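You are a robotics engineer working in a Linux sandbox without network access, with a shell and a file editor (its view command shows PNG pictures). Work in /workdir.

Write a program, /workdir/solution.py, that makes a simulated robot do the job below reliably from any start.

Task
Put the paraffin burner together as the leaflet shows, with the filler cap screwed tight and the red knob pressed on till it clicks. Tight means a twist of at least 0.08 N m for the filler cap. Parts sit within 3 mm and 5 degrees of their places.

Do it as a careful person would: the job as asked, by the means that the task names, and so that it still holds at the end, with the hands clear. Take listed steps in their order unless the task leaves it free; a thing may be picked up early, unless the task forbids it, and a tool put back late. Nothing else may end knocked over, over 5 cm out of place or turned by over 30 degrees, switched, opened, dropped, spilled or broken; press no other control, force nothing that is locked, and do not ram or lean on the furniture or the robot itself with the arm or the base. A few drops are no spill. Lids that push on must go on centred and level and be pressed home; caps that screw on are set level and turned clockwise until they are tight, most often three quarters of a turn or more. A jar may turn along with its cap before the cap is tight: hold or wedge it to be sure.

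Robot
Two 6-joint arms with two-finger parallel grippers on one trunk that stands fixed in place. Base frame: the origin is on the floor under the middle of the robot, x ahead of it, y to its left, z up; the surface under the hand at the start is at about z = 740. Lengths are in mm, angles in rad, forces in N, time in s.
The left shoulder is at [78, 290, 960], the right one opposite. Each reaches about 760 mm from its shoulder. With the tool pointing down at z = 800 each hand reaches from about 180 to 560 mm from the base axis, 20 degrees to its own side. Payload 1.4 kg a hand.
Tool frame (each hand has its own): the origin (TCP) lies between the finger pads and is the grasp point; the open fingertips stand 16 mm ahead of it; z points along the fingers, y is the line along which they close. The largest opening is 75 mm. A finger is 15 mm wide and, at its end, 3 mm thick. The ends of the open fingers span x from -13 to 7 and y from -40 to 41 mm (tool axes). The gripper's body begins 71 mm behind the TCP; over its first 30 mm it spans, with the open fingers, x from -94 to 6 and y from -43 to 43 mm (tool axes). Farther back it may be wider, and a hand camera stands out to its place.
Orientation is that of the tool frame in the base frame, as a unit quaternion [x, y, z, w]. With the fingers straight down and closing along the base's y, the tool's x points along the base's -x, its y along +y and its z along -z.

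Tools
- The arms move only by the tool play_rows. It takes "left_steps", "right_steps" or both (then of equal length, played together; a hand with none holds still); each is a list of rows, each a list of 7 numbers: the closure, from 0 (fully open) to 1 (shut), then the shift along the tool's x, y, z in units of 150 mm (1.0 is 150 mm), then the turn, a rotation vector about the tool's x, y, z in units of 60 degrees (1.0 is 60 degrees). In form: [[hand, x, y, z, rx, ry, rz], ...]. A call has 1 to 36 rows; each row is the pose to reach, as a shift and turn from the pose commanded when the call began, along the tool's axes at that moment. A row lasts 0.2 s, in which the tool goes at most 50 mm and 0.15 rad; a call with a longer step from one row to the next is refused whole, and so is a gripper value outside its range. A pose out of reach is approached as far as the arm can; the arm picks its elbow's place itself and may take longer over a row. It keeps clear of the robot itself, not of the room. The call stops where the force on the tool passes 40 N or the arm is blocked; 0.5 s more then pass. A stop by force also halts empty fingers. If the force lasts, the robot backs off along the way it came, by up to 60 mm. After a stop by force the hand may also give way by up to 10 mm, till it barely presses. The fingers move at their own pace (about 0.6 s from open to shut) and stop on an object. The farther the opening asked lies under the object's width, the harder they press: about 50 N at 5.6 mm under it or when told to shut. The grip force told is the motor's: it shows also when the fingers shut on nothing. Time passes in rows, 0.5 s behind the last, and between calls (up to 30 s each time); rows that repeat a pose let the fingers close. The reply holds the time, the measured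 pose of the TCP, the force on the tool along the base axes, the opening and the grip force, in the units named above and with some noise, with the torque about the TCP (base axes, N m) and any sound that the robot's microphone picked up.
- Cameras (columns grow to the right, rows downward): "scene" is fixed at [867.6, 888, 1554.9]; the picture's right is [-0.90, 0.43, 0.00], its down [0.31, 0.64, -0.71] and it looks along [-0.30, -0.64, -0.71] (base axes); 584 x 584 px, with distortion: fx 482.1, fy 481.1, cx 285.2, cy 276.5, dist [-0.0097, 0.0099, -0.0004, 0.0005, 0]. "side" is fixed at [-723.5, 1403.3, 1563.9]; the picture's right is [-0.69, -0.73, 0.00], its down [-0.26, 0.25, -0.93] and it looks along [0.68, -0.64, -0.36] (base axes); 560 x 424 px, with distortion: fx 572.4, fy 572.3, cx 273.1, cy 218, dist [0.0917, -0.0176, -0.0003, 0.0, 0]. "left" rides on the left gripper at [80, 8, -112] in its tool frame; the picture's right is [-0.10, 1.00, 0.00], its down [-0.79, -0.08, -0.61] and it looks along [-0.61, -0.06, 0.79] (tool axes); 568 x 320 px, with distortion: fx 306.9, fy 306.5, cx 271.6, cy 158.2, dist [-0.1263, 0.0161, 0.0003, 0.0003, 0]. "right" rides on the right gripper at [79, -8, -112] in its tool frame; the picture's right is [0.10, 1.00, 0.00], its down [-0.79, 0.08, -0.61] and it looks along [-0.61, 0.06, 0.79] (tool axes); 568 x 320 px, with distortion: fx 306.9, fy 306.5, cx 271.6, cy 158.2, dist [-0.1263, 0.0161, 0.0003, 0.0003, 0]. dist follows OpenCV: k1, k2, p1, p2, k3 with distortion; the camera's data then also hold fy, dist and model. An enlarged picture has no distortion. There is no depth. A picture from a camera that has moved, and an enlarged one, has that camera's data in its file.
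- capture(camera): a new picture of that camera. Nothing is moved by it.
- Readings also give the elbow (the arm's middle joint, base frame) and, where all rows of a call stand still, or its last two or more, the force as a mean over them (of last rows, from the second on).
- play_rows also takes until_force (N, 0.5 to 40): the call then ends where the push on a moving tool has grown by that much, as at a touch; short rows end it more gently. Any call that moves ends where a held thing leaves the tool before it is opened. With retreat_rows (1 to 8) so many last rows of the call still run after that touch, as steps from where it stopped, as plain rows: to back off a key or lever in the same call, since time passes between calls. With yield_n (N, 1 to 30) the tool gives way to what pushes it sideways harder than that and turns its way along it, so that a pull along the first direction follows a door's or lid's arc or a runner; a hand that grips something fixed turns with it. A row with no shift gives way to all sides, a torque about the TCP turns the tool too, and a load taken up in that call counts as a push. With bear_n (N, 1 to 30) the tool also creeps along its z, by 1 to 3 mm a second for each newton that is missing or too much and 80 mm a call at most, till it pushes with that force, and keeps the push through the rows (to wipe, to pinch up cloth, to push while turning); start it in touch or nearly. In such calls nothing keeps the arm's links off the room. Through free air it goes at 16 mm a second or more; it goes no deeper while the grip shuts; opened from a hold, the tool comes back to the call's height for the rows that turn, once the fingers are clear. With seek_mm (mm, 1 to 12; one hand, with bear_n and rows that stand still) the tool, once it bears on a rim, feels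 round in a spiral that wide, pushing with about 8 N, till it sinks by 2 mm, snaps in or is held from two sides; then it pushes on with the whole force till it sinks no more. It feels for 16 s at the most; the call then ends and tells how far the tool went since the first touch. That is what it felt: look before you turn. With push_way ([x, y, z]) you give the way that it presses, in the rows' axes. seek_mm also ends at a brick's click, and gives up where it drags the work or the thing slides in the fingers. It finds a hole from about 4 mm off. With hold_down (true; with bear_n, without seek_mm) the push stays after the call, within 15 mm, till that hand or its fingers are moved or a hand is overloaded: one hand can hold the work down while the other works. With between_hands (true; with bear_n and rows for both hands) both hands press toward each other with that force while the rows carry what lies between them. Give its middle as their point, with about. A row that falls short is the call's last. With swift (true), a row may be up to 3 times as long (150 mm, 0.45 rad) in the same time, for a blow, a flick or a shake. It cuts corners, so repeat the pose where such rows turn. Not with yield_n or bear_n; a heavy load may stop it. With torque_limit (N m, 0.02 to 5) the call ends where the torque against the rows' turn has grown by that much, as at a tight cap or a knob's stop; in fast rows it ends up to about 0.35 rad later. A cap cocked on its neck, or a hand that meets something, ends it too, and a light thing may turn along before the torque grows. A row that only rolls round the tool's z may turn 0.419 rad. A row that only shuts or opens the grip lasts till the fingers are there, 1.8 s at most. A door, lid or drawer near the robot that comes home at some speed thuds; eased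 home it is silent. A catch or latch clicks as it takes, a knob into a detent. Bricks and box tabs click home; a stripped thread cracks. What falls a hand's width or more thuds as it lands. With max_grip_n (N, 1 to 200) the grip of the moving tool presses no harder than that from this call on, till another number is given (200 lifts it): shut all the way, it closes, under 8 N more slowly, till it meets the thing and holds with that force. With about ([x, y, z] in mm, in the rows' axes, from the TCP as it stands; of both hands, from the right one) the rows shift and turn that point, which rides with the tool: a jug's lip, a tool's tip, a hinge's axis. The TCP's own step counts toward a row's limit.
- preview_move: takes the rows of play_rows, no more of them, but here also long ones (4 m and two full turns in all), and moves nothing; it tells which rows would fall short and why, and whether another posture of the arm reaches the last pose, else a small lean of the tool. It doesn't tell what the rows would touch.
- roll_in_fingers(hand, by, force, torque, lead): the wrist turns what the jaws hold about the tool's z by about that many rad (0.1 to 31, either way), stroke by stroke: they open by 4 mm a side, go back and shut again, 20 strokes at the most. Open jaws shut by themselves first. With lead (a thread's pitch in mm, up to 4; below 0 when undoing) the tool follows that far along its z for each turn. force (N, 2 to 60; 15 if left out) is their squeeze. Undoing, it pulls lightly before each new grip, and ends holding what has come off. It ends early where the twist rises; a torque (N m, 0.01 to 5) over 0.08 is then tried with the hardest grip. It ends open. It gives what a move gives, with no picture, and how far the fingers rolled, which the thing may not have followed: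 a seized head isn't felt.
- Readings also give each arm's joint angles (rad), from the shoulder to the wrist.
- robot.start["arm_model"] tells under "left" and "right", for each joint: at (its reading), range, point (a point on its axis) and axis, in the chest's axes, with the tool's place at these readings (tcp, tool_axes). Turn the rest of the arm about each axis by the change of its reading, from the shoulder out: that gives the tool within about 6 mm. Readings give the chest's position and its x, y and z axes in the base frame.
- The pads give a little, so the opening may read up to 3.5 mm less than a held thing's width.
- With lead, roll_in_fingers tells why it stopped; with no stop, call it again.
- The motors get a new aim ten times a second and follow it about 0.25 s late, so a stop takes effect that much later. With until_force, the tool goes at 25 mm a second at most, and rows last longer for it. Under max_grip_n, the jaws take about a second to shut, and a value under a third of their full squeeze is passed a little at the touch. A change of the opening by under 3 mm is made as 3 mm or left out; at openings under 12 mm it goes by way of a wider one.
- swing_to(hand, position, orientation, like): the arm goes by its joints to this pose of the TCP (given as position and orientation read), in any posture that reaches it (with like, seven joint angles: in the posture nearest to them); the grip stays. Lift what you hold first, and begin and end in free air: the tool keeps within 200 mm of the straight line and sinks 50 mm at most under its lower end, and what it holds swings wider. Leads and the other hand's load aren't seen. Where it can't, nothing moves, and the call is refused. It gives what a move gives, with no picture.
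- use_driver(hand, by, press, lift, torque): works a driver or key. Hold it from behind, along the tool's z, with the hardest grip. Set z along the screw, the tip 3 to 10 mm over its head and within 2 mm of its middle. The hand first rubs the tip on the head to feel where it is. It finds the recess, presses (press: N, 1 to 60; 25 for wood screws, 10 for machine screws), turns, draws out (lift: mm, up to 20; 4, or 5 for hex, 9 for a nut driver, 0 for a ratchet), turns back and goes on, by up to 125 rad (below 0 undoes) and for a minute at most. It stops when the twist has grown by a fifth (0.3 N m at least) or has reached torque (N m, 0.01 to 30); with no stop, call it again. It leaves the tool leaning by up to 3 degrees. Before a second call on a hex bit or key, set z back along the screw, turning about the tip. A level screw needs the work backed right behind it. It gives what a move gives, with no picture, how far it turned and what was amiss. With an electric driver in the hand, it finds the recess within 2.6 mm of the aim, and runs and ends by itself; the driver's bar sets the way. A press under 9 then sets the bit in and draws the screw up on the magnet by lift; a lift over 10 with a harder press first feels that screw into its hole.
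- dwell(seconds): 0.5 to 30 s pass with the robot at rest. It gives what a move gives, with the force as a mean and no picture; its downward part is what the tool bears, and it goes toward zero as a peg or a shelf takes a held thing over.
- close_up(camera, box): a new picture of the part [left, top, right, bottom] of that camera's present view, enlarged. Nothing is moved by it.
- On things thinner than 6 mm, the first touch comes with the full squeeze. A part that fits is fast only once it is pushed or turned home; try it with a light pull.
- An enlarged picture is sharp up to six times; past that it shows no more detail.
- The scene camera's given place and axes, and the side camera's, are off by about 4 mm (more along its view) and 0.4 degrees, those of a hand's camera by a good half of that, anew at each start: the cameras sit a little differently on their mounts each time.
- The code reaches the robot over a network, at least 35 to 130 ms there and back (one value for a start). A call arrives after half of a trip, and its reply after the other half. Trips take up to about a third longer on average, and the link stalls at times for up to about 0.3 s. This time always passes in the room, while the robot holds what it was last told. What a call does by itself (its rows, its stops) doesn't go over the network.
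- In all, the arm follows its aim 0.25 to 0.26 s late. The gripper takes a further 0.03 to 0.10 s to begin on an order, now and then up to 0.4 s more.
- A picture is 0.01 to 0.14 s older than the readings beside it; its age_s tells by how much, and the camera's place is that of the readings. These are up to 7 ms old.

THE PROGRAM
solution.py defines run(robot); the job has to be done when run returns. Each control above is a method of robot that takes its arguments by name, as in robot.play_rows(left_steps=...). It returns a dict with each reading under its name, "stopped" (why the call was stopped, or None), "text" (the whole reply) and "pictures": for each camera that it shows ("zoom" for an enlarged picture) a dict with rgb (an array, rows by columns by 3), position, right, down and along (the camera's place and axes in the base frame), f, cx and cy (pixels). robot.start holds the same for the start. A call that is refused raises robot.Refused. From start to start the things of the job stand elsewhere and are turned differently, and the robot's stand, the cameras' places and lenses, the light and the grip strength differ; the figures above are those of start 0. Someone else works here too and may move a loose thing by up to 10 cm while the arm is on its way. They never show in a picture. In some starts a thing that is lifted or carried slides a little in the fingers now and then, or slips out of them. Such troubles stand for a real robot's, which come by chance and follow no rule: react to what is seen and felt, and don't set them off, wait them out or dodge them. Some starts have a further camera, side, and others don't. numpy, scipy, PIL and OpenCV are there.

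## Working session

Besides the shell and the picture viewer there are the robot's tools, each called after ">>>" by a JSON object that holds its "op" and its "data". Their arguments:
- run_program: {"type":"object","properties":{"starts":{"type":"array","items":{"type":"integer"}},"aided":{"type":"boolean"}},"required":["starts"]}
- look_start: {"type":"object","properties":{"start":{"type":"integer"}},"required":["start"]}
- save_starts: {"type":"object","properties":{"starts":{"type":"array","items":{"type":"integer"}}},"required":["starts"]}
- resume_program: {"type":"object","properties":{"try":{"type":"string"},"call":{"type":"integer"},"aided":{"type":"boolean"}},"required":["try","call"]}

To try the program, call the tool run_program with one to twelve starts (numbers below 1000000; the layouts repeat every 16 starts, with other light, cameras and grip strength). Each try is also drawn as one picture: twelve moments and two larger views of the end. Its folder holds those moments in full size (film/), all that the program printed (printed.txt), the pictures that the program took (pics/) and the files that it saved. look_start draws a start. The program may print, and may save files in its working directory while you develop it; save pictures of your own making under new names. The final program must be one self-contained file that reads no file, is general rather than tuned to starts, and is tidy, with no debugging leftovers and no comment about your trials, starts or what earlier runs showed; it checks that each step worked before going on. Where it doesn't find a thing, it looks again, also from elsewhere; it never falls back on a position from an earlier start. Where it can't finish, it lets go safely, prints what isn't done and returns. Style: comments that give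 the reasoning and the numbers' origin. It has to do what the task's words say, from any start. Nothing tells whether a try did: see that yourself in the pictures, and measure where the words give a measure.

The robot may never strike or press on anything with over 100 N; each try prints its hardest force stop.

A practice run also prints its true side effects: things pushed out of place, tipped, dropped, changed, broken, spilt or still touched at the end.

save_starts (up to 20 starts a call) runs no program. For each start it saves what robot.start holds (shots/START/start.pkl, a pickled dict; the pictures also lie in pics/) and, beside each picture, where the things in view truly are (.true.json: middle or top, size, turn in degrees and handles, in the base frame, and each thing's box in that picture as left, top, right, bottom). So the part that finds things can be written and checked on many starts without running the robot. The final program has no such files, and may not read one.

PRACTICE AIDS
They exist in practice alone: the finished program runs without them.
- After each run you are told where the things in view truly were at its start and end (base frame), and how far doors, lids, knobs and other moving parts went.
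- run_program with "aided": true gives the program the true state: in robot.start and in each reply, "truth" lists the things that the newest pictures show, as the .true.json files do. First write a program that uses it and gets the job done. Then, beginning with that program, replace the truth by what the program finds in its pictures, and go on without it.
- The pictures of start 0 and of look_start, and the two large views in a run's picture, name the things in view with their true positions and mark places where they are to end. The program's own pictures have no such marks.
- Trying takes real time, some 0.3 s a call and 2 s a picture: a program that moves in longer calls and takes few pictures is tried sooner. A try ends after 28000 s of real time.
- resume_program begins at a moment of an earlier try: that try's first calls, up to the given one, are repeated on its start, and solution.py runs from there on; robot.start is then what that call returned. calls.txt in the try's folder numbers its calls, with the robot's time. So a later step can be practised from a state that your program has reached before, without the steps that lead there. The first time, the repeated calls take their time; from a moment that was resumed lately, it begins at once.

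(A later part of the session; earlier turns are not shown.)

```bash
cd /workdir && ls . src exp runs && cat mk.sh dev.py && wc -l src/*.py exp/*.py && cat src/a_kin.py
```

```text
.:
dev.py
exp
layouts.pkl
mk.sh
pics
runs
shots
show.py
solution.py
src
start0
v

exp:
base.py
calfit.py
calfit2.py
calfit3.py
calfit4.py
dbg.py
e1.py
e2.py
e3.py
e4.py
e5.py
e6.py
old_hands.py

runs:
002_start14
003_start8
004_start0
005_start0
005_start7
006_start13
006_start2
007_start2
008_start13
008_start6
009_start16
009_start17
009_start18
009_start19
009_start20
009_start21
009_start22
009_start23
010_start16
010_start19
010_start22
010_start24
010_start25
010_start26
010_start27
010_start28

src:
a_kin.py
b_vis.py
c_parts.py
d_cal.py
e_arm.py
f_room.py
g_eyes.py
#!/bin/sh
# usage: mk.sh extra files...   (library first)
cd /workdir
cat src/*.py "$@" > solution.py
python3 -m py_compile solution.py && rm -rf __pycache__
import pickle, glob, json, time, sys
def load(*files):
    src=''.join(open('/workdir/src/'+f).read() for f in files)
    exec(compile(src,'lib','exec'),globals())
load('a_kin.py','b_vis.py','c_parts.py','d_cal.py')
np.set_printoptions(precision=2,suppress=True,linewidth=200)
def draw(view,items,scale=1,gamma=.7,crop=None):
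    im=(255*(view.rgb[:,:,::-1]/255.)**gamma).astype(np.uint8)
    im=cv2.resize(im,None,fx=scale,fy=scale,interpolation=cv2.INTER_CUBIC)
    al=[]
    for it in items:
        shape,T=it[:2]; col=it[2] if len(it)>2 else (255,0,255)
        uv=view.edges(shape,T,2.0)[1]; al.append(uv)
        for u,v in (uv+.5)*scale-.5: cv2.circle(im,(int(round(u*4)),int(round(v*4))),3,col,-1,cv2.LINE_AA,2)
    if crop and len(np.vstack(al)):
        a=np.vstack(al)*scale; c=(a.min(0)+a.max(0))/2; h=(a.max(0)-a.min(0)).max()*.56
        s=crop/2/h
        im=cv2.warpAffine(im,np.array([[s,0,crop/2-c[0]*s],[0,s,crop/2-c[1]*s]]),(crop,crop),flags=cv2.INTER_AREA)
    return im
def grid(ims,n,name='a'):
    h=max(i.shape[0] for i in ims); w=max(i.shape[1] for i in ims)
    ims=[np.pad(i,((0,h-i.shape[0]),(0,w-i.shape[1]),(0,0))) for i in ims]
    while len(ims)%n: ims.append(ims[0]*0)
    cv2.imwrite(f'/workdir/v/{name}.png',np.vstack([np.hstack(ims[i:i+n]) for i in range(0,len(ims),n)]))
def pics(run): return [l for l in pickle.load(open(f'/workdir/runs/{run}/log.pkl','rb')) if l['kind']=='pic']
def tpose(t): return pose([t["centre"][0],t["centre"][1],t["foot_top_z"][0]],yawed(np.radians(t["yaw"]+(30 if "tank" in t["name"] or "stand" in t["name"] else 0))))
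def locate0(view,shape,T,reach=30,cov=None,scales=(-.06,0,.06),spins=(0,),grain=1.2,top=4,**kw):
    cov=spread(20,5,5) if cov is None else cov
    eye=view.T[:3,3]; C=[]
    for s in scales:
      for sp in spins:
        T1=T@pose(R=yawed(sp)); T1[:3,3]+=s*(T[:3,3]-eye)
        for sc,a,b,mid in slide(view,shape,T1,reach,grain,2):
            T2=T1.copy(); T2[:3,3]+=(b-a)*np.linalg.norm(mid-eye)
            R=rot(np.cross(a,b)); T3=pose(eye+R@(T1[:3,3]-eye),R@T1[:3,:3])
            C.append((sc,T3))
    C.sort(key=lambda c:-c[0])
    F=[refine([view],shape,c[1],T,cov,reaches=(4,2.5,1.5,1,.6,.4,.4),**kw) for c in C[:top]]
    return max(F,key=lambda f:f.support)
def bundle(make,par,free,obs,reach=.5,iters=6,verbose=True,prior=None):
    """obs: list of [view,T]; fits the free parameters and all poses"""
    for it in range(iters):
        shape=make(par); n=len(free)
        Hs=np.zeros((n,n)); gs=np.zeros(n); sup=[]
        for o in obs:
            view,T=o[:2]; cov=o[2] if len(o)>2 else spread(20,5,5)
            f=refine([view],shape,T,o[3] if len(o)>3 else T,cov,reaches=(reach,)); o[1]=T=f.T; sup.append(f.support)
            eye=apply(inv(T),view.T[:3,3])
            pts,uv,normal,edge=edges_id(view,shape,T,1.5)
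            depth=view.project(apply(T,pts))[1]; px=max(reach*view.f[0]/np.median(depth),2.)
            off,w=find_edges(view,uv,normal,px); w=w/(1+(off/(.4*px))**2)**2/px**2
            nn=normal*view.f/depth[:,None]
            pull=np.c_[nn,-(nn*(uv-view.c)/view.f).sum(1)]@view.T[:3,:3].T@T[:3,:3]
            J=np.c_[pull,np.cross(pts,pull)]
            A=np.zeros((len(pts),n)); nc=len(shape.circles); nl=len(shape.lines)
            for k,name in enumerate(free):
                s2=make({**par,name:par[name]+1e-3})
                dc=(s2.circles-shape.circles)/1e-3; dw=(s2.walls-shape.walls)/1e-3; dl=(s2.lines-shape.lines)/1e-3
                d=np.zeros_like(pts); m=edge<nc; e=edge[m]
                d[m]=dc[e,:3]+dc[e,3:]*np.c_[unit(pts[m,:2]-shape.circles[e,:2]),np.zeros(m.sum())]
                m=(edge>=nc)&(edge<nc+nl); e=edge[m]-nc; d[m]=(dl[e,:3]+dl[e,3:])/2
                m=edge>=nc+nl; e=(edge[m]-nc-nl)//2
                d[m,:2]=dw[e,:2]+dw[e,2:3]*unit(pts[m,:2]-shape.walls[e,:2])
                A[:,k]=(d*pull).sum(1)
            Hp=J.T@(J*w[:,None])+np.linalg.inv(cov); B=A.T@(J*w[:,None]); K=B@np.linalg.inv(Hp)
            Hs+=A.T@(A*w[:,None])-K@B.T; gs+=A.T@(w*off)-K@(J.T@(w*off)+(np.linalg.inv(cov)@twist_between(T,o[3]) if len(o)>3 else 0))
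        d=np.linalg.solve(Hs+np.eye(n)*.5,gs)
        for k,name in enumerate(free): par[name]+=d[k]
    if verbose: print('support',np.mean(sup).round(3),{k:round(float(par[k]),2) for k in free})
    return par
def edge_stats(shape,obs,reach=.6):
    S={}
    for o in obs:
        view,T=o[:2]
        pts,uv,normal,edge=edges_id(view,shape,T,1.5)
        depth=view.project(apply(T,pts))[1]; k=view.f[0]/np.median(depth); px=max(reach*k,2.)
        off,w=find_edges(view,uv,normal,px)
        for e in np.unique(edge): S.setdefault(e,[]).append(np.c_[off[edge==e]/k,w[edge==e]])
    nc=len(shape.circles); nl=len(shape.lines)
    for e in sorted(S):
        a=np.vstack(S[e]); d=shape.circles[e] if e<nc else shape.lines[e-nc] if e<nc+nl else shape.walls[(e-nc-nl)//2]
        if e>=nc+nl and (e-nc-nl)%2: continue
        print(e,d,len(a),'w %.2f  mean %.2f rms %.2f'%(a[:,1].mean(),np.average(a[:,0],weights=a[:,1]+1e-9),np.sqrt(np.average(a[:,0]**2,weights=a[:,1]+1e-9))))
class _T: pass
def mkshape(d): return Shape(**d)
def load_note(run,n):
    r=pickle.load(open(f'/workdir/runs/{run}/n{n:03d}.pkl','rb')); V=[]
    for d in r['views']:
        v=View.__new__(View); v.T=d['T']; v.f=d['f']; v.c=d['c']; v.rgb=cv2.imdecode(d['rgb'],1); v.free=cv2.imdecode(d['free'],0)
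        v.size=np.array(v.rgb.shape[1::-1]); v.cache={}; v.hiders={}
        for name,s,P in d['hiders']:
            t=_T(); t.name=name; t.shape=mkshape(s); v.hiders[t]=P
        V.append(v)
    return r['tag'],V,[(mkshape(s),T) for s,T in r['items']],r['rest']
def notes(run): return sorted(int(f[-7:-4]) for f in glob.glob(f'/workdir/runs/{run}/n*.pkl'))
def drop(view,name):
    view.hiders={t:P for t,P in view.hiders.items() if t.name!=name}; return view

def edges_id(view,shape,T,sp):
    pts,uv,normal=view.edges(shape,T,sp); eye=apply(inv(T),view.T[:3,3])
    allp=[];ids=[];k=0
    for key in ('circles','lines','walls'):
        for row in getattr(shape,key):
            p=Shape(**{key:row}).samples(eye,sp)[0]
            if key=='walls':
                h=len(p)//2; ids+= [k]*h+[k+1]*h; k+=2
            else: ids+=[k]*len(p); k+=1
            allp.append(p)
    from scipy.spatial import cKDTree
    edge=np.array(ids)[cKDTree(np.vstack(allp)).query(pts)[1]] if len(pts) else np.zeros(0,int)
    return pts,uv,normal,edge
  115 src/a_kin.py
  345 src/b_vis.py
   54 src/c_parts.py
   59 src/d_cal.py
  214 src/e_arm.py
  170 src/f_room.py
  150 src/g_eyes.py
   45 exp/base.py
   41 exp/calfit.py
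   15 exp/calfit2.py
   14 exp/calfit3.py
   46 exp/calfit4.py
   49 exp/dbg.py
   22 exp/e1.py
   30 exp/e2.py
   41 exp/e3.py
  113 exp/e4.py
  158 exp/e5.py
   36 exp/e6.py
  162 exp/old_hands.py
 1879 total
import copy

import cv2
import numpy as np
from scipy.sparse.csgraph import dijkstra
from scipy.spatial import ConvexHull
from scipy.spatial.distance import cdist
from scipy.spatial.transform import Rotation

TABLE = 740.0
UP = np.array([0.0, 0.0, 1.0])


class Trouble(Exception):
    """A step didn't work out; the text says why."""


# ---------------------------------------------------------------- geometry

def unit(v):
    v = np.asarray(v, float)
    return v / np.linalg.norm(v, axis=-1, keepdims=True)


def rot(v):
    return cv2.Rodrigues(np.asarray(v, float).reshape(3, 1))[0]


def rotvec(R):
    return Rotation.from_matrix(R).as_rotvec()


def pose(p=(0, 0, 0), R=None):
    T = np.eye(4)
    T[:3, 3] = p
    if R is not None:
        T[:3, :3] = R
    return T


def inv(T):
    return pose(-T[:3, :3].T @ T[:3, 3], T[:3, :3].T)


def apply(T, points):
    return np.asarray(points, float) @ T[:3, :3].T + T[:3, 3]


def yawed(angle):
    return rot([0, 0, angle])


def heading_of(v):
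    return np.arctan2(v[1], v[0])


def wrap(angle, period=2 * np.pi):
    return (angle + period / 2) % period - period / 2


def tool_axes(heading, pitch):
    """Fingers closing level, leaning out by pitch toward heading; the camera is on the near side."""
    return yawed(heading) @ rot([0, np.pi - pitch, 0])


# Link lengths, from robot.start["arm_model"] turned back to zero readings.
SHOULDER_Z, SHOULDER_OUT = 960.0, 20.0
UPPER_ARM, FOREARM, FOREARM_BEND = 264.0, np.hypot(245.0, 60.0), np.arctan2(60.0, 245.0)
WRIST_LINK, HAND_LENGTH, HAND_OFFSET = 74.0, 166.3, 44.0
LIMITS = np.array([[-2.583, 3.019], [-1.536, 2.059], [0.035, 3.054], [-1.536, 1.536], [0.035, 3.107], [-2.059, 2.059]])


class Chain:
    """Kinematics of one arm; side is +1 for the left and -1 for the right."""

    def __init__(self, side):
        self.side = side
        self.base = np.array([60.0, 300.0 * side, SHOULDER_Z])
        self.flange = np.array([[1.0, 0, 0], [0, 0, -side], [0, side, 0]])

    def frames(self, q):
        """Tool pose, and a point and the axis of each joint."""
        s = self.side
        steps = [((0, 0, 0), (0, 0, -s)), ((SHOULDER_OUT, 0, 0), (0, 1, 0)), ((0, 0, UPPER_ARM), (0, 1, 0)),
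                 ((-60.0, 0, 245.0), (0, 1, 0)), ((0, 0, WRIST_LINK), (-s, 0, 0)), ((0, 0, 0), (0, 1, 0))]
        p, R, points, axes = self.base, np.eye(3), [], []
        for (offset, axis), angle in zip(steps, q):
            p = p + R @ offset
            points.append(p)
            axes.append(R @ axis)
            R = R @ rot(np.multiply(axis, angle))
        R = R @ self.flange
        return pose(p + R @ [HAND_OFFSET, 0, HAND_LENGTH], R), np.array(points), np.array(axes)

    def tool(self, q):
        return self.frames(q)[0]

    def joints(self, T):
        """Elbow-up joint angles for a tool pose, or None when the arm is too short."""
        s, R = self.side, T[:3, :3]
        w = T[:3, 3] - R @ [HAND_OFFSET, 0, HAND_LENGTH] - self.base
        heading = heading_of(w)
        R = yawed(-heading) @ R
        q5 = np.arccos(np.clip(-s * R[1, 2], -1, 1))
        lean = np.arctan2(R[0, 2], R[2, 2]) % (2 * np.pi)
        rest = rot([s * q5, 0, 0]) @ rot([0, -lean, 0]) @ R @ self.flange.T
        out = np.hypot(w[0], w[1]) - SHOULDER_OUT - WRIST_LINK * np.sin(lean)
        up = w[2] - WRIST_LINK * np.cos(lean)
        c = (out ** 2 + up ** 2 - UPPER_ARM ** 2 - FOREARM ** 2) / (2 * UPPER_ARM * FOREARM)
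        if abs(c) > 1:
            return None
        bend = np.arccos(c)
        q2 = np.arctan2(out, up) - np.arctan2(FOREARM * np.sin(bend), UPPER_ARM + FOREARM * c)
        q3 = bend + FOREARM_BEND
        return np.array([-s * heading, q2, q3, wrap(lean - q2 - q3), q5, np.arctan2(rest[0, 2], rest[0, 0])])
```

```bash
cd /workdir && cat src/b_vis.py
```

```text
# ---------------------------------------------------------------- shapes

class Shape:
    """A rigid set of turned bodies and blocks, with just enough to predict its edges and to keep clear of it."""

    def __init__(self, rings=(), circles=(), walls=(), lines=(), solids=()):
        self.rings = np.reshape(rings, (-1, 6))       # x, y, inner r, outer r, z0, z1: what hides things
        self.circles = np.reshape(circles, (-1, 4))   # x, y, z, r: creases that show as edges
        self.walls = np.reshape(walls, (-1, 5))       # x, y, r, z0, z1: cylinders that show an outline
        self.lines = np.reshape(lines, (-1, 6))       # both ends of a straight crease
        self.solids = np.reshape(solids, (-1, 7))     # middle, half sides and rounding of upright boxes

    def __add__(self, other):
        return Shape(*(np.vstack(pair) for pair in zip(vars(self).values(), vars(other).values())))

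    def at(self, x=0.0, y=0.0, z=0.0):
        return Shape(self.rings + [x, y, 0, 0, z, z], self.circles + [x, y, z, 0],
                     self.walls + [x, y, 0, z, z], self.lines + [x, y, z, x, y, z], self.solids + [x, y, z, 0, 0, 0, 0])

    def distance(self, points):
        """From each point to the nearest solid; negative inside."""
        d = np.abs(points[:, None] - self.solids[:, :3]) - self.solids[:, 3:6]
        out = np.hypot(np.maximum(d[..., 0], 0), np.maximum(d[..., 1], 0)) - self.solids[:, 6]
        inside = np.minimum(np.maximum(out, d[..., 2]), 0)
        return (np.hypot(np.maximum(out, 0), np.maximum(d[..., 2], 0)) + inside).min(1)

    def hides(self, points, eye, shrink=0.25):
        """Which points lie behind one of the rings, seen from eye."""
        if not len(self.rings):
            return np.zeros(len(points), bool)
        x, y, inner, outer, z0, z1 = self.rings.T[:, :, None]
        d = eye - points
        dz = np.where(np.abs(d[:, 2]) < 1e-6, 1e-6, d[:, 2])
        ta, tb = (z0 + shrink - points[:, 2]) / dz, (z1 - shrink - points[:, 2]) / dz
        t0, t1 = np.maximum(np.minimum(ta, tb), 0), np.minimum(np.maximum(ta, tb), 1)
        px, py = points[:, 0] - x, points[:, 1] - y

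        def radius(t):
            return np.hypot(px + t * d[:, 0], py + t * d[:, 1])
        nearest = np.clip(-(px * d[:, 0] + py * d[:, 1]) / (d[:, 0] ** 2 + d[:, 1] ** 2 + 1e-9), t0, t1)
        farthest = np.maximum(radius(t0), radius(t1))
        return ((t1 > t0) & (radius(nearest) < outer - shrink) & (farthest > inner + shrink)).any(0)

    def samples(self, eye, spacing):
        """Points along all edges, as seen from eye, and their tangents."""
        out = []
        for x, y, z, r in self.circles:
            n = int(np.clip(6.3 * r / spacing, 12, 120))
            a = (np.arange(n) + 0.5) * 2 * np.pi / n
            c, s = np.cos(a), np.sin(a)
            out.append((np.c_[x + r * c, y + r * s, np.full(n, z)], np.c_[-s, c, 0 * a]))
        straight = list(self.lines)
        for x, y, r, z0, z1 in self.walls:
            toward, half = np.arctan2(eye[1] - y, eye[0] - x), np.arccos(min(r / np.hypot(eye[0] - x, eye[1] - y), 1))
            for a in (toward - half, toward + half):
                straight.append([x + r * np.cos(a), y + r * np.sin(a), z0, x + r * np.cos(a), y + r * np.sin(a), z1])
        for line in np.reshape(straight, (-1, 2, 3)):
            n = int(np.linalg.norm(line[1] - line[0]) / spacing) + 1
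            t = (np.arange(n)[:, None] + 0.5) / n
            out.append((line[0] + t * (line[1] - line[0]), np.tile(unit(line[1] - line[0]), (n, 1))))
        return np.vstack([p for p, _ in out]), np.vstack([t for _, t in out])


def turned(levels, creases):
    """A turned body from its levels (z, bore radius, outer radius), foot first, and its creases (z, r)."""
    rings, walls, solids = [], [], []
    for (z0, in0, out0), (z1, in1, out1) in zip(levels, levels[1:]):
        if z1 > z0:
            n = 1 if (in0, out0) == (in1, out1) else int(np.ceil((z1 - z0) / 2))
            for k in range(n):
                t = np.array([k, k + 1]) / n
                bore = max(in0 + t * (in1 - in0))
                rings.append([0, 0, bore or -1, min(out0 + t * (out1 - out0)), *(z0 + t * (z1 - z0))])
            if out0 == out1 and z1 - z0 > 3:
                walls.append([0, 0, out0, z0 + 0.5, z1 - 0.5])
            solids.append([0, 0, (z0 + z1) / 2, 0, 0, (z1 - z0) / 2, max(out0, out1)])
    return Shape(rings, [(0, 0, z, r) for z, r in creases], walls, solids=solids)


def block(low, high):
    return Shape(solids=np.r_[np.add(low, high) / 2, np.subtract(high, low) / 2, 0])


# ---------------------------------------------------------------- pictures

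class View:
    """One picture with its camera; T is the camera's pose in the frame that things are sought in."""

    def __init__(self, picture, frame=np.eye(4)):
        axes = np.c_[picture["right"], picture["down"], picture["along"]]
        self.T = inv(frame) @ pose(picture["position"], Rotation.from_matrix(axes).as_matrix())
        self.f = np.array([picture["f"], picture.get("fy", picture["f"])])
        self.c = np.array([picture["cx"], picture["cy"]])
        self.rgb = np.ascontiguousarray(picture["rgb"])
        if "dist" in picture:
            K = np.array([[self.f[0], 0, self.c[0]], [0, self.f[1], self.c[1]], [0, 0, 1]])
            self.rgb = cv2.undistort(self.rgb, K, np.asarray(picture["dist"], float))
        self.size = np.array(self.rgb.shape[1::-1])
        self.free = np.ones(self.rgb.shape[:2], np.uint8)
        self.hiders = {}
        self.cache = {}

    def project(self, points):
        """Pixels and depths of points given in the frame."""
        p = (np.asarray(points, float) - self.T[:3, 3]) @ self.T[:3, :3]
        return p[..., :2] / np.maximum(p[..., 2:], 1.0) * self.f + self.c, p[..., 2]

    def ray(self, uv):
        xy = (np.asarray(uv, float) - self.c) / self.f
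        return unit(np.concatenate([xy, np.ones_like(xy[..., :1])], -1)) @ self.T[:3, :3].T

    def at_height(self, uv, z):
        d = self.ray(uv)
        return self.T[:3, 3] + d * ((z - self.T[2, 3]) / d[..., 2:])

    def sees(self, uv, border=2):
        ok = ((uv >= border) & (uv <= self.size - 1 - border)).all(-1)
        ij = np.clip(np.round(uv).astype(int), 0, self.size - 1)
        return ok & (self.free[ij[..., 1], ij[..., 0]] > 0)

    def shows(self, point, beyond=0.0):
        """Whether a point is in the picture, or less than so many mm beyond its sides."""
        uv, depth = self.project(point)
        return depth > 60 and (np.abs(uv - self.size / 2) < self.size / 2 + beyond * self.f / depth).all()

    def mask(self, points, grow=0):
        """Leave out the part of the picture that a convex body covers."""
        hull = cv2.convexHull(np.clip(self.project(points)[0], -2e4, 2e4).astype(np.int32))
        cv2.fillConvexPoly(self.free, hull, 0)
        if grow >= 1:
            cv2.polylines(self.free, [hull], True, 0, int(2 * grow))

    def green(self):
        """The same view with only what is green in it: green is about 1.6 times red on the tank, 0.9 on the table."""
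        view, image = copy.copy(self), np.log(cv2.GaussianBlur(self.rgb, (0, 0), 1.0) + 10.0)
        view.rgb, view.cache = 200 * np.clip((image[..., 1] - image[..., 0] - 0.1) / 0.15, 0, 1)[..., None] * np.ones(3), {}
        return view

    def slopes(self, shrink, blur):
        """Colour gradients at a reduced size, in units of the faintest step that stands out from the grain.

        They are taken of the logarithm, so that dim and bright light give the same contrast.
        """
        if (shrink, blur) not in self.cache:
            w, h = self.size // shrink
            image = np.log(self.rgb[:h * shrink, :w * shrink].astype(np.float32) + 30)
            image = cv2.GaussianBlur(cv2.resize(image, (w, h), interpolation=cv2.INTER_AREA), (0, 0), blur)
            gx, gy = (cv2.Sobel(image, cv2.CV_32F, *d, scale=max(blur, 0.8) * 2.5 / 8) for d in ((1, 0), (0, 1)))
            faint = float(np.clip(3.5 * np.percentile(np.linalg.norm(gx, axis=2), 30), 0.025, 0.06))
            self.cache[shrink, blur] = gx / faint, gy / faint
        return self.cache[shrink, blur]

    def edge_maps(self, shrink):
        """Edge strength in eight directions, less what clutter gives in any direction; ninth, where the view is free."""
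        if shrink not in self.cache:
            gx, gy = self.slopes(shrink, 0.4)
            free = cv2.resize(self.free, gx.shape[1::-1], interpolation=cv2.INTER_NEAREST)
            slope = [np.linalg.norm(gx * np.cos(a) + gy * np.sin(a), axis=2) for a in np.arange(8) * np.pi / 8]
            maps = [cv2.GaussianBlur(clarity(slope[k] / 1.5, slope[k - 4] / 1.5), (0, 0), 0.6) for k in range(8)]
            clutter = cv2.GaussianBlur(np.mean(maps, 0), (0, 0), 2.5)
            self.cache[shrink] = np.pad(np.array([(m - clutter) * free for m in maps] + [free]), ((0, 0), (1, 1), (1, 1)))
        return self.cache[shrink]

    def edges(self, shape, T, spacing, beyond=False):
        """A shape's edge points that show (or lie beyond the picture): in its frame, in pixels, and their normals."""
        eye = apply(inv(T), self.T[:3, 3])
        points, tangents = shape.samples(eye, spacing)
        uv, depth = self.project(apply(T, points))
        keep = (self.sees(uv) | beyond) & (depth > 20)
        keep[keep] = ~shape.hides(points[keep], eye)
        for thing, P in self.hiders.items():
            keep[keep] = ~thing.shape.hides(apply(inv(P) @ T, points[keep]), apply(inv(P), self.T[:3, 3]), -1.0)
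        points, uv = points[keep], uv[keep]
        along = self.project(apply(T, points + 0.1 * tangents[keep]))[0] - uv
        return points, uv, unit(along[:, ::-1] * [1, -1] + 1e-12)


def clarity(across, along):
    """0 to 1: how clearly there is an edge in the expected direction, from the slopes across and along it."""
    step = np.maximum(across - 1.5 * along, 0)
    return step ** 2 / (step ** 2 + 1)


def find_edges(view, uv, normal, reach):
    """Offset of the nearest clear edge along each normal, within reach pixels, and its weight."""
    blur = 1.0 if reach < 5 else 1.5 if reach < 12 else 2.5
    step = blur / 2
    offsets = np.arange(-int(reach / step) - 1, int(reach / step) + 2) * step
    grid = uv[:, None] + offsets[None, :, None] * normal[:, None]
    # The mean of three places along the edge has less grain.
    beside = 2 * blur * normal[:, None, ::-1] * [1, -1]
    gx, gy = (np.mean([cv2.remap(g, (grid + k * beside).astype(np.float32), None, cv2.INTER_CUBIC) for k in (-1, 0, 1)], 0)
              for g in view.slopes(1, blur))
    nx, ny = normal.T[:, :, None, None]
    across, along = np.linalg.norm(gx * nx + gy * ny, axis=2) * view.sees(grid, 1), np.linalg.norm(gx * ny - gy * nx, axis=2)
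    left, mid, right = across[:, :-2], across[:, 1:-1], across[:, 2:]
    weight = clarity(mid, along[:, 1:-1]) * ((mid >= left) & (mid > right) & (left * right > 0))
    best = np.argmax(weight * np.exp(-2 * (offsets[1:-1] / reach) ** 2), 1)
    left, mid, right, weight = (a[np.arange(len(uv)), best] for a in (left, mid, right, weight))
    peak = np.clip(0.5 * (left - right) / np.minimum(left - 2 * mid + right, -1e-9), -1, 1)
    return offsets[1:-1][best] + step * peak, weight


def moved(T, twist):
    """T after a shift and a turn, both along its own axes."""
    return T @ pose(twist[:3], rot(twist[3:]))


def twist_between(A, B):
    D = inv(A) @ B
    return np.r_[D[:3, 3], rotvec(D[:3, :3])]


def spread(shift, tilt, spin, pivot=(0, 0, 0)):
    """Covariance of a pose from its doubts: in mm at the pivot, in degrees about level axes and about its own z."""
    lever = np.eye(6)
    lever[:3, 3:] = np.cross(np.eye(3), pivot)
    doubts = np.r_[np.broadcast_to(shift, 3), np.radians(np.r_[np.broadcast_to(tilt, 2), spin])]
    return (lever * doubts ** 2) @ lever.T


class Fit:
    def __init__(self, T, support=0.0, count=0, cov=None):
        self.T, self.support, self.count, self.cov = T, support, count, cov


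def refine(views, shape, T, expected, cov, reaches=(1.5, 1.0, 0.6, 0.6), spacing=2.0):
    """Pull the shape's edges onto the picture's, within a shrinking reach (mm); expected and cov are the prior."""
    prior = np.linalg.inv(cov)
    for reach in reaches:
        found = []
        for view in views:
            points, uv, normal = view.edges(shape, T, spacing)
            if len(points):
                depth = view.project(apply(T, points))[1]
                pixels = max(reach * view.f[0] / np.median(depth), 2.0)
                offset, weight = find_edges(view, uv, normal, pixels)
                found.append((view, points, uv + offset[:, None] * normal, normal, weight, pixels))
        if not found:
            return Fit(T)
        for _ in range(3):
            H, g, hits = prior.copy(), prior @ twist_between(T, expected), []
            for view, points, target, normal, weight, pixels in found:
                uv, depth = view.project(apply(T, points))
                miss = ((target - uv) * normal).sum(1)
                n = normal * view.f / depth[:, None]
                pull = np.c_[n, -(n * (uv - view.c) / view.f).sum(1)] @ view.T[:3, :3].T @ T[:3, :3]
                J = np.c_[pull, np.cross(points, pull)]
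                hits.append(weight / (1 + (miss / (0.4 * pixels)) ** 2) ** 2)
                w = hits[-1] / pixels ** 2
                H += J.T @ (J * w[:, None])
                g += J.T @ (w * miss)
            T = moved(T, np.linalg.solve(H, g))
    hits = np.concatenate(hits)
    return Fit(T, float(hits.mean()), len(hits), np.linalg.inv(H))


def scan(views, shape, T, shifts, grain):
    """For each shift of T, how well the shape's edges lie on those of the pictures, to within about grain mm."""
    total, seen, count = np.zeros(len(shifts)), np.zeros(len(shifts)), 0
    for view in views:
        points, _, normal = view.edges(shape, T, 3 * grain, beyond=True)
        if len(points):
            keep = np.linspace(0, len(points) - 1, min(len(points), 300)).astype(int)
            p = apply(inv(view.T) @ T, points[keep]).astype(np.float32)
            shrink = max(1, int(round(grain * view.f[0] / np.median(p[:, 2]))))
            maps = view.edge_maps(shrink)
            x, y, z = p.T[:, None] + (shifts @ view.T[:3, :3]).astype(np.float32).T[:, :, None]
            u, v = (np.clip((a / np.maximum(z, 1) * float(f) + float(c + 0.5)) / shrink + 1, 0, n - 1).astype(np.int32)
                    for a, f, c, n in zip((x, y), view.f, view.c, maps.shape[:0:-1]))
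            direction = np.round(heading_of(normal[keep].T) * 8 / np.pi).astype(int) % 8
            total += maps[direction, v, u].sum(1)
            seen += maps[8, v, u].sum(1)
            count += len(keep)
    return total / np.maximum(seen, max(0.5 * min(count, seen.max()), 25))


def lattice(reach, grain):
    """Points grain apart in an ellipsoid with these half axes."""
    reach = np.broadcast_to(reach, 3)
    axes = [np.arange(-int(r / grain), int(r / grain) + 1) * grain for r in reach]
    points = np.stack(np.meshgrid(*axes), -1).reshape(-1, 3)
    return points[np.linalg.norm(points / np.maximum(reach, 1e-6), axis=1) < 1.15]


def peaks(scores, points, apart, count):
    """Indices of the best scores whose points are apart from each other."""
    found, scores = [], scores.copy()
    while len(found) < count and scores.max() > 0:
        found.append(np.argmax(scores))
        scores[np.linalg.norm(points - points[found[-1]], axis=1) < apart] = 0
    return found


def locate(views, shape, T, reach, cov, variants=(np.eye(4),), grain=0.8, tries=3):
    """The best fit of a shape within reach mm (along its axes) of T, or of one of these variants of T."""
    shifts, found = lattice(reach, grain) @ T[:3, :3].T, []
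    for V in variants:
        scores = scan(views, shape, T @ V, shifts, grain)
        found += [(scores[k], pose(shifts[k]) @ T @ V) for k in peaks(scores, shifts, 3 * grain, tries)]
    found.sort(key=lambda guess: -guess[0])
    reaches = [r for r in (6.0, 4.0, 2.5) if r <= 2 * grain] + [1.5, 1.0, 0.6, 0.6]
    fits = [refine(views, shape, G, T, cov, reaches) for _, G in found[:tries]]
    return max(fits, key=lambda fit: fit.support, default=Fit(T))


def tint(views, shape, T, floor):
    """A shape's colour against that of the table round it, as logarithms: brightness, red and blue less green."""
    circle = np.c_[np.cos(np.arange(16) * np.pi / 8), np.sin(np.arange(16) * np.pi / 8), np.zeros(16)]
    core = apply(T, np.vstack([[x, y, z] + circle * (max(inner, 0) + outer) / 2 for x, y, inner, outer, z0, z1 in shape.rings
                               for z in np.linspace(z0, z1, int((z1 - z0) * outer / 150) + 3)[1:-1]]))
    middle = core.mean(0)
    table = [*middle[:2], floor] + circle * (1.5 * np.linalg.norm(core - middle, axis=1).max() + 15)
    colours = []
    for view in views:
        pixels = [uv[view.sees(uv) & (depth > 20)].round().astype(int) for uv, depth in map(view.project, (core, table))]
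        if len(pixels[0]) > len(core) / 3 and len(pixels[1]) > 3:
            thing, ground = (np.median(np.log(view.rgb[uv[:, 1], uv[:, 0]] + 10.0), 0) for uv in pixels)
            colours.append(thing - ground)
    red, green, blue = np.median(colours, 0) if colours else np.full(3, np.nan)
    return np.array([(red + green + blue) / 3, red - green, blue - green])


def sweep(views, shape, centre, reach, grain, variants=(np.eye(4),)):
    """Poses that suit a shape on the level of centre and within reach mm of it, each after its score.

    A shape looks much the same anywhere in a tile of 90 mm, so its edges are worked out once for each tile.
    """
    side = int(45 / grain) + 1
    shifts = np.stack(np.meshgrid(*[np.arange(-side, side + 1) * grain] * 2, [0]), -1).reshape(-1, 3)
    found = []
    for tile in centre + lattice([reach + 10, reach + 10, 0], 90):
        near = [view for view in views if view.shows(tile + 20 * UP, 70)]
        for V in variants if near else ():
            scores = scan(near, shape, pose(tile) @ V, shifts, grain)
            found += [(scores[k], pose(tile + shifts[k]) @ V) for k in peaks(scores, shifts, 20, 2)]
    return found


def best_apart(found, apart, count):
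    """The best of some scored poses that are apart from each other."""
    scores, places = np.array([0.0] + [s for s, _ in found]), np.array([np.zeros(3)] + [T[:3, 3] for _, T in found])
    return [found[k - 1] for k in peaks(scores, places, apart, count)]
```

```bash
cd /workdir && cat src/c_parts.py src/d_cal.py
```

```text
# ---------------------------------------------------------------- the burner
# All sizes were measured in enlarged pictures; z counts from each thing's foot.

def around(radius, degrees):
    return radius * np.array([np.cos(np.radians(degrees)), np.sin(np.radians(degrees))])


def tube(bore, radius, height):
    return turned([(0, bore, radius), (height, bore, radius)], [(0, radius), (height - 0.3, radius), (height, bore)])


def button(radius, height, chamfer):
    return turned([(0, 0, radius), (height - chamfer, 0, radius), (height, 0, radius - chamfer)],
                  [(0, radius), (height - chamfer, radius), (height, radius - chamfer)])


def slab(x0, x1, y, z0, z1, degrees=0):
    """The top and upright edges of a block that spans x0 to x1 and -y to y, turned about z."""
    corners = apply(pose(R=yawed(np.radians(degrees))), [(x0, -y, z1), (x1, -y, z1), (x1, y, z1), (x0, y, z1)])
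    return Shape(lines=[np.r_[a, b] for a, b in zip(corners, np.roll(corners, 1, 0))]
                 + [np.r_[a, a[:2], z0] for a in corners])


SOCKETS = [around(74.0, a) for a in (60, 180, 300)]
NECK, SPINDLE = around(62.0, 240), around(62.0, 0)
FINS = (0, 120, 240)
TANK_BODY = turned([(4, 0, 89.4), (44.8, 0, 89.4), (55, 0, 85.9)], [(44.8, 89.4), (55, 85.9)])
WICK_TUBE = turned([(55, 0, 15.1), (94, 0, 15.1), (94, 0, 11.3), (100.9, 0, 11.3), (103, 0, 9.6)],
                   [(55, 15.1), (93.8, 15.1), (100.9, 11.3), (103, 7.6)])
SOCKET = turned([(55, 6.8, 10.9), (77.4, 6.8, 10.9), (78.9, 8.1, 10.9)], [(55, 10.9), (78.9, 10.9), (77.4, 6.8)])
FILLER_NECK = turned([(55, 0, 12), (67.3, 0, 12), (69, 0, 10.3)], [(55, 12), (67.3, 12), (69.1, 8.8)]).at(*NECK)
KNOB_SPINDLE = turned([(55, 0, 8), (61, 0, 8), (61, 0, 3), (72.3, 0, 3)], [(55, 8), (61, 8), (71.8, 3)]).at(*SPINDLE)
TANK = sum((SOCKET.at(*s) for s in SOCKETS), TANK_BODY + WICK_TUBE + FILLER_NECK + KNOB_SPINDLE)

# For a first, rough search: what is round, with the soft edge at the foot.
TANK_ROUGH = TANK_BODY + WICK_TUBE + Shape(circles=(0, 0, 3, 89.4))

KNOB, CAP = button(12.9, 19.0, 2.0), button(15.8, 18.2, 1.5)
WICK = turned([(0, 15.4, 19), (44, 15.4, 19)], [(0, 19), (22, 19), (43.8, 19), (43.8, 15.4)])
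COLLAR = turned([(0, 19.5, 29.8), (22, 19.5, 29.8), (22, 19.5, 26.4), (27, 19.5, 26.4), (28, 19.5, 25.4),
                 (28, 19.5, 22.1), (35, 19.5, 22.1), (36, 19.5, 21.1)],
                [(0, 29.8), (22, 29.8), (22, 26.4), (27, 26.4), (28, 22.1), (35, 22.1), (36.2, 19.5)])
NARROW, WIDE, JACKET = tube(12.5, 14.7, 66.0), tube(23.4, 25.4, 80.4), tube(27.6, 29.8, 80.0)
SPREADER = turned([(0, 0, 9), (2, 0, 11.3), (10, 0, 11.3), (10, 0, 20), (12.1, 0, 20), (13, 0, 19), (13, 0, 7),
                   (26.5, 0, 7), (28, 0, 5.5)], [(10, 20), (12.1, 20), (13, 7), (26.5, 7)])
LEG = turned([(0, 0, 6.4), (127, 0, 6.4), (127, 0, 3.4), (136, 0, 3.4), (139, 0, 1.6)], [(127, 6.4), (127, 3.4), (138.5, 1.6)])
STAND = sum([turned([(0, 3.85, 11.3), (6.3, 3.85, 11.3)], [(6.3, 3.85), (6.3, 11.3)]).at(*s) for s in SOCKETS]
            + [turned([(0, a, b), (5.2, a, b)], [(0, a), (0, b), (5.2, a), (5.2, b)]) for a, b in ((46, 63.8), (84, 93.8))]
            + [slab(36.3, 93.8, 2.65, 5.2, 24.8, a) for a in FINS],
            Shape(solids=[(*around(r, a), 15, 0, 0, 10, 2.65) for a in FINS for r in (39, 52, 65, 78, 91)]))
HOLDER = slab(-78, 78, 28, 0, 32) + block((-78, -28, 0), (78, 28, 32))
PLATE = block((-85, -432, 805), (165, 432, 860))      # what the arms stand on, in the base frame


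# ---------------------------------------------------------------- calibration

class Calibration:
    """Kalman filter on what the readings don't know, fed with sightings of the tank from the hands.

    State: for each arm six joint offsets and the camera's seat (six), then the tank's x, y and turn, the table's z.
    """
    PLAY = np.radians([0.15, 0.1, 0.1, 0.1, 0.12, 0.12])   # the gears' play, new at every pose
    TANK_DOUBT = np.array([60.0, 60.0, 0.3]) ** 2

    def __init__(self):
        self.x = np.r_[np.zeros(27), TABLE]
        # The task's figures: 2 to 6 degrees at the hand (mostly the wrist's), 2 mm and 0.25 degrees at the camera.
        arm = np.r_[np.radians([1, 1, 1, 2.5, 2.5, 2.5]), [2.0] * 3, np.radians([0.25] * 3)] ** 2
        self.P = np.diag(np.r_[arm, arm, self.TANK_DOUBT, 3.0 ** 2])
        self.sightings = []

    @property
    def table(self):
        return self.x[27]

    def tank(self, x=None):
        x = self.x if x is None else x
        return pose(x[[24, 25, 27]], yawed(x[26]))

    def knows(self, arm):
        return arm in self.sightings

    def forget_tank(self, T):
        self.x[24:27] = T[0, 3], T[1, 3], heading_of(T[:, 0])
        self.P[24:27], self.P[:, 24:27] = 0, 0
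        self.P[24:27, 24:27] = np.diag(self.TANK_DOUBT)

    def update(self, arm, seen, cov):
        """Take in the tank's pose in the frame of an arm's camera."""
        def camera(x):
            return arm.chain.tool(arm.q + x[arm.slots][:6]) @ moved(arm.given_mount, x[arm.slots][6:])

        def miss(x):
            return twist_between(seen, inv(camera(x)) @ self.tank(x))
        for fresh in (not self.sightings, True):
            if fresh:
                self.forget_tank(camera(self.x) @ seen)
            x = self.x
            for _ in range(3):
                r = miss(x)
                H = np.array([(miss(x + d) - r) / 1e-5 for d in np.eye(len(x)) * 1e-5]).T
                play = H[:, arm.slots][:, :6] * self.PLAY
                S = H @ self.P @ H.T + play @ play.T + cov + spread(0.4, 0.05, 0.05)
                gain, surprise = self.P @ H.T @ np.linalg.inv(S), H @ (x - self.x) - r
                x = self.x + gain @ surprise
            # Six degrees of freedom: over 25 means that the tank was moved, or else that the sighting is wrong.
            if surprise @ np.linalg.solve(S, surprise) < 25:
                self.x, self.P = x, self.P - gain @ S @ gain.T
                self.sightings.append(arm)
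                return True
        return False
```

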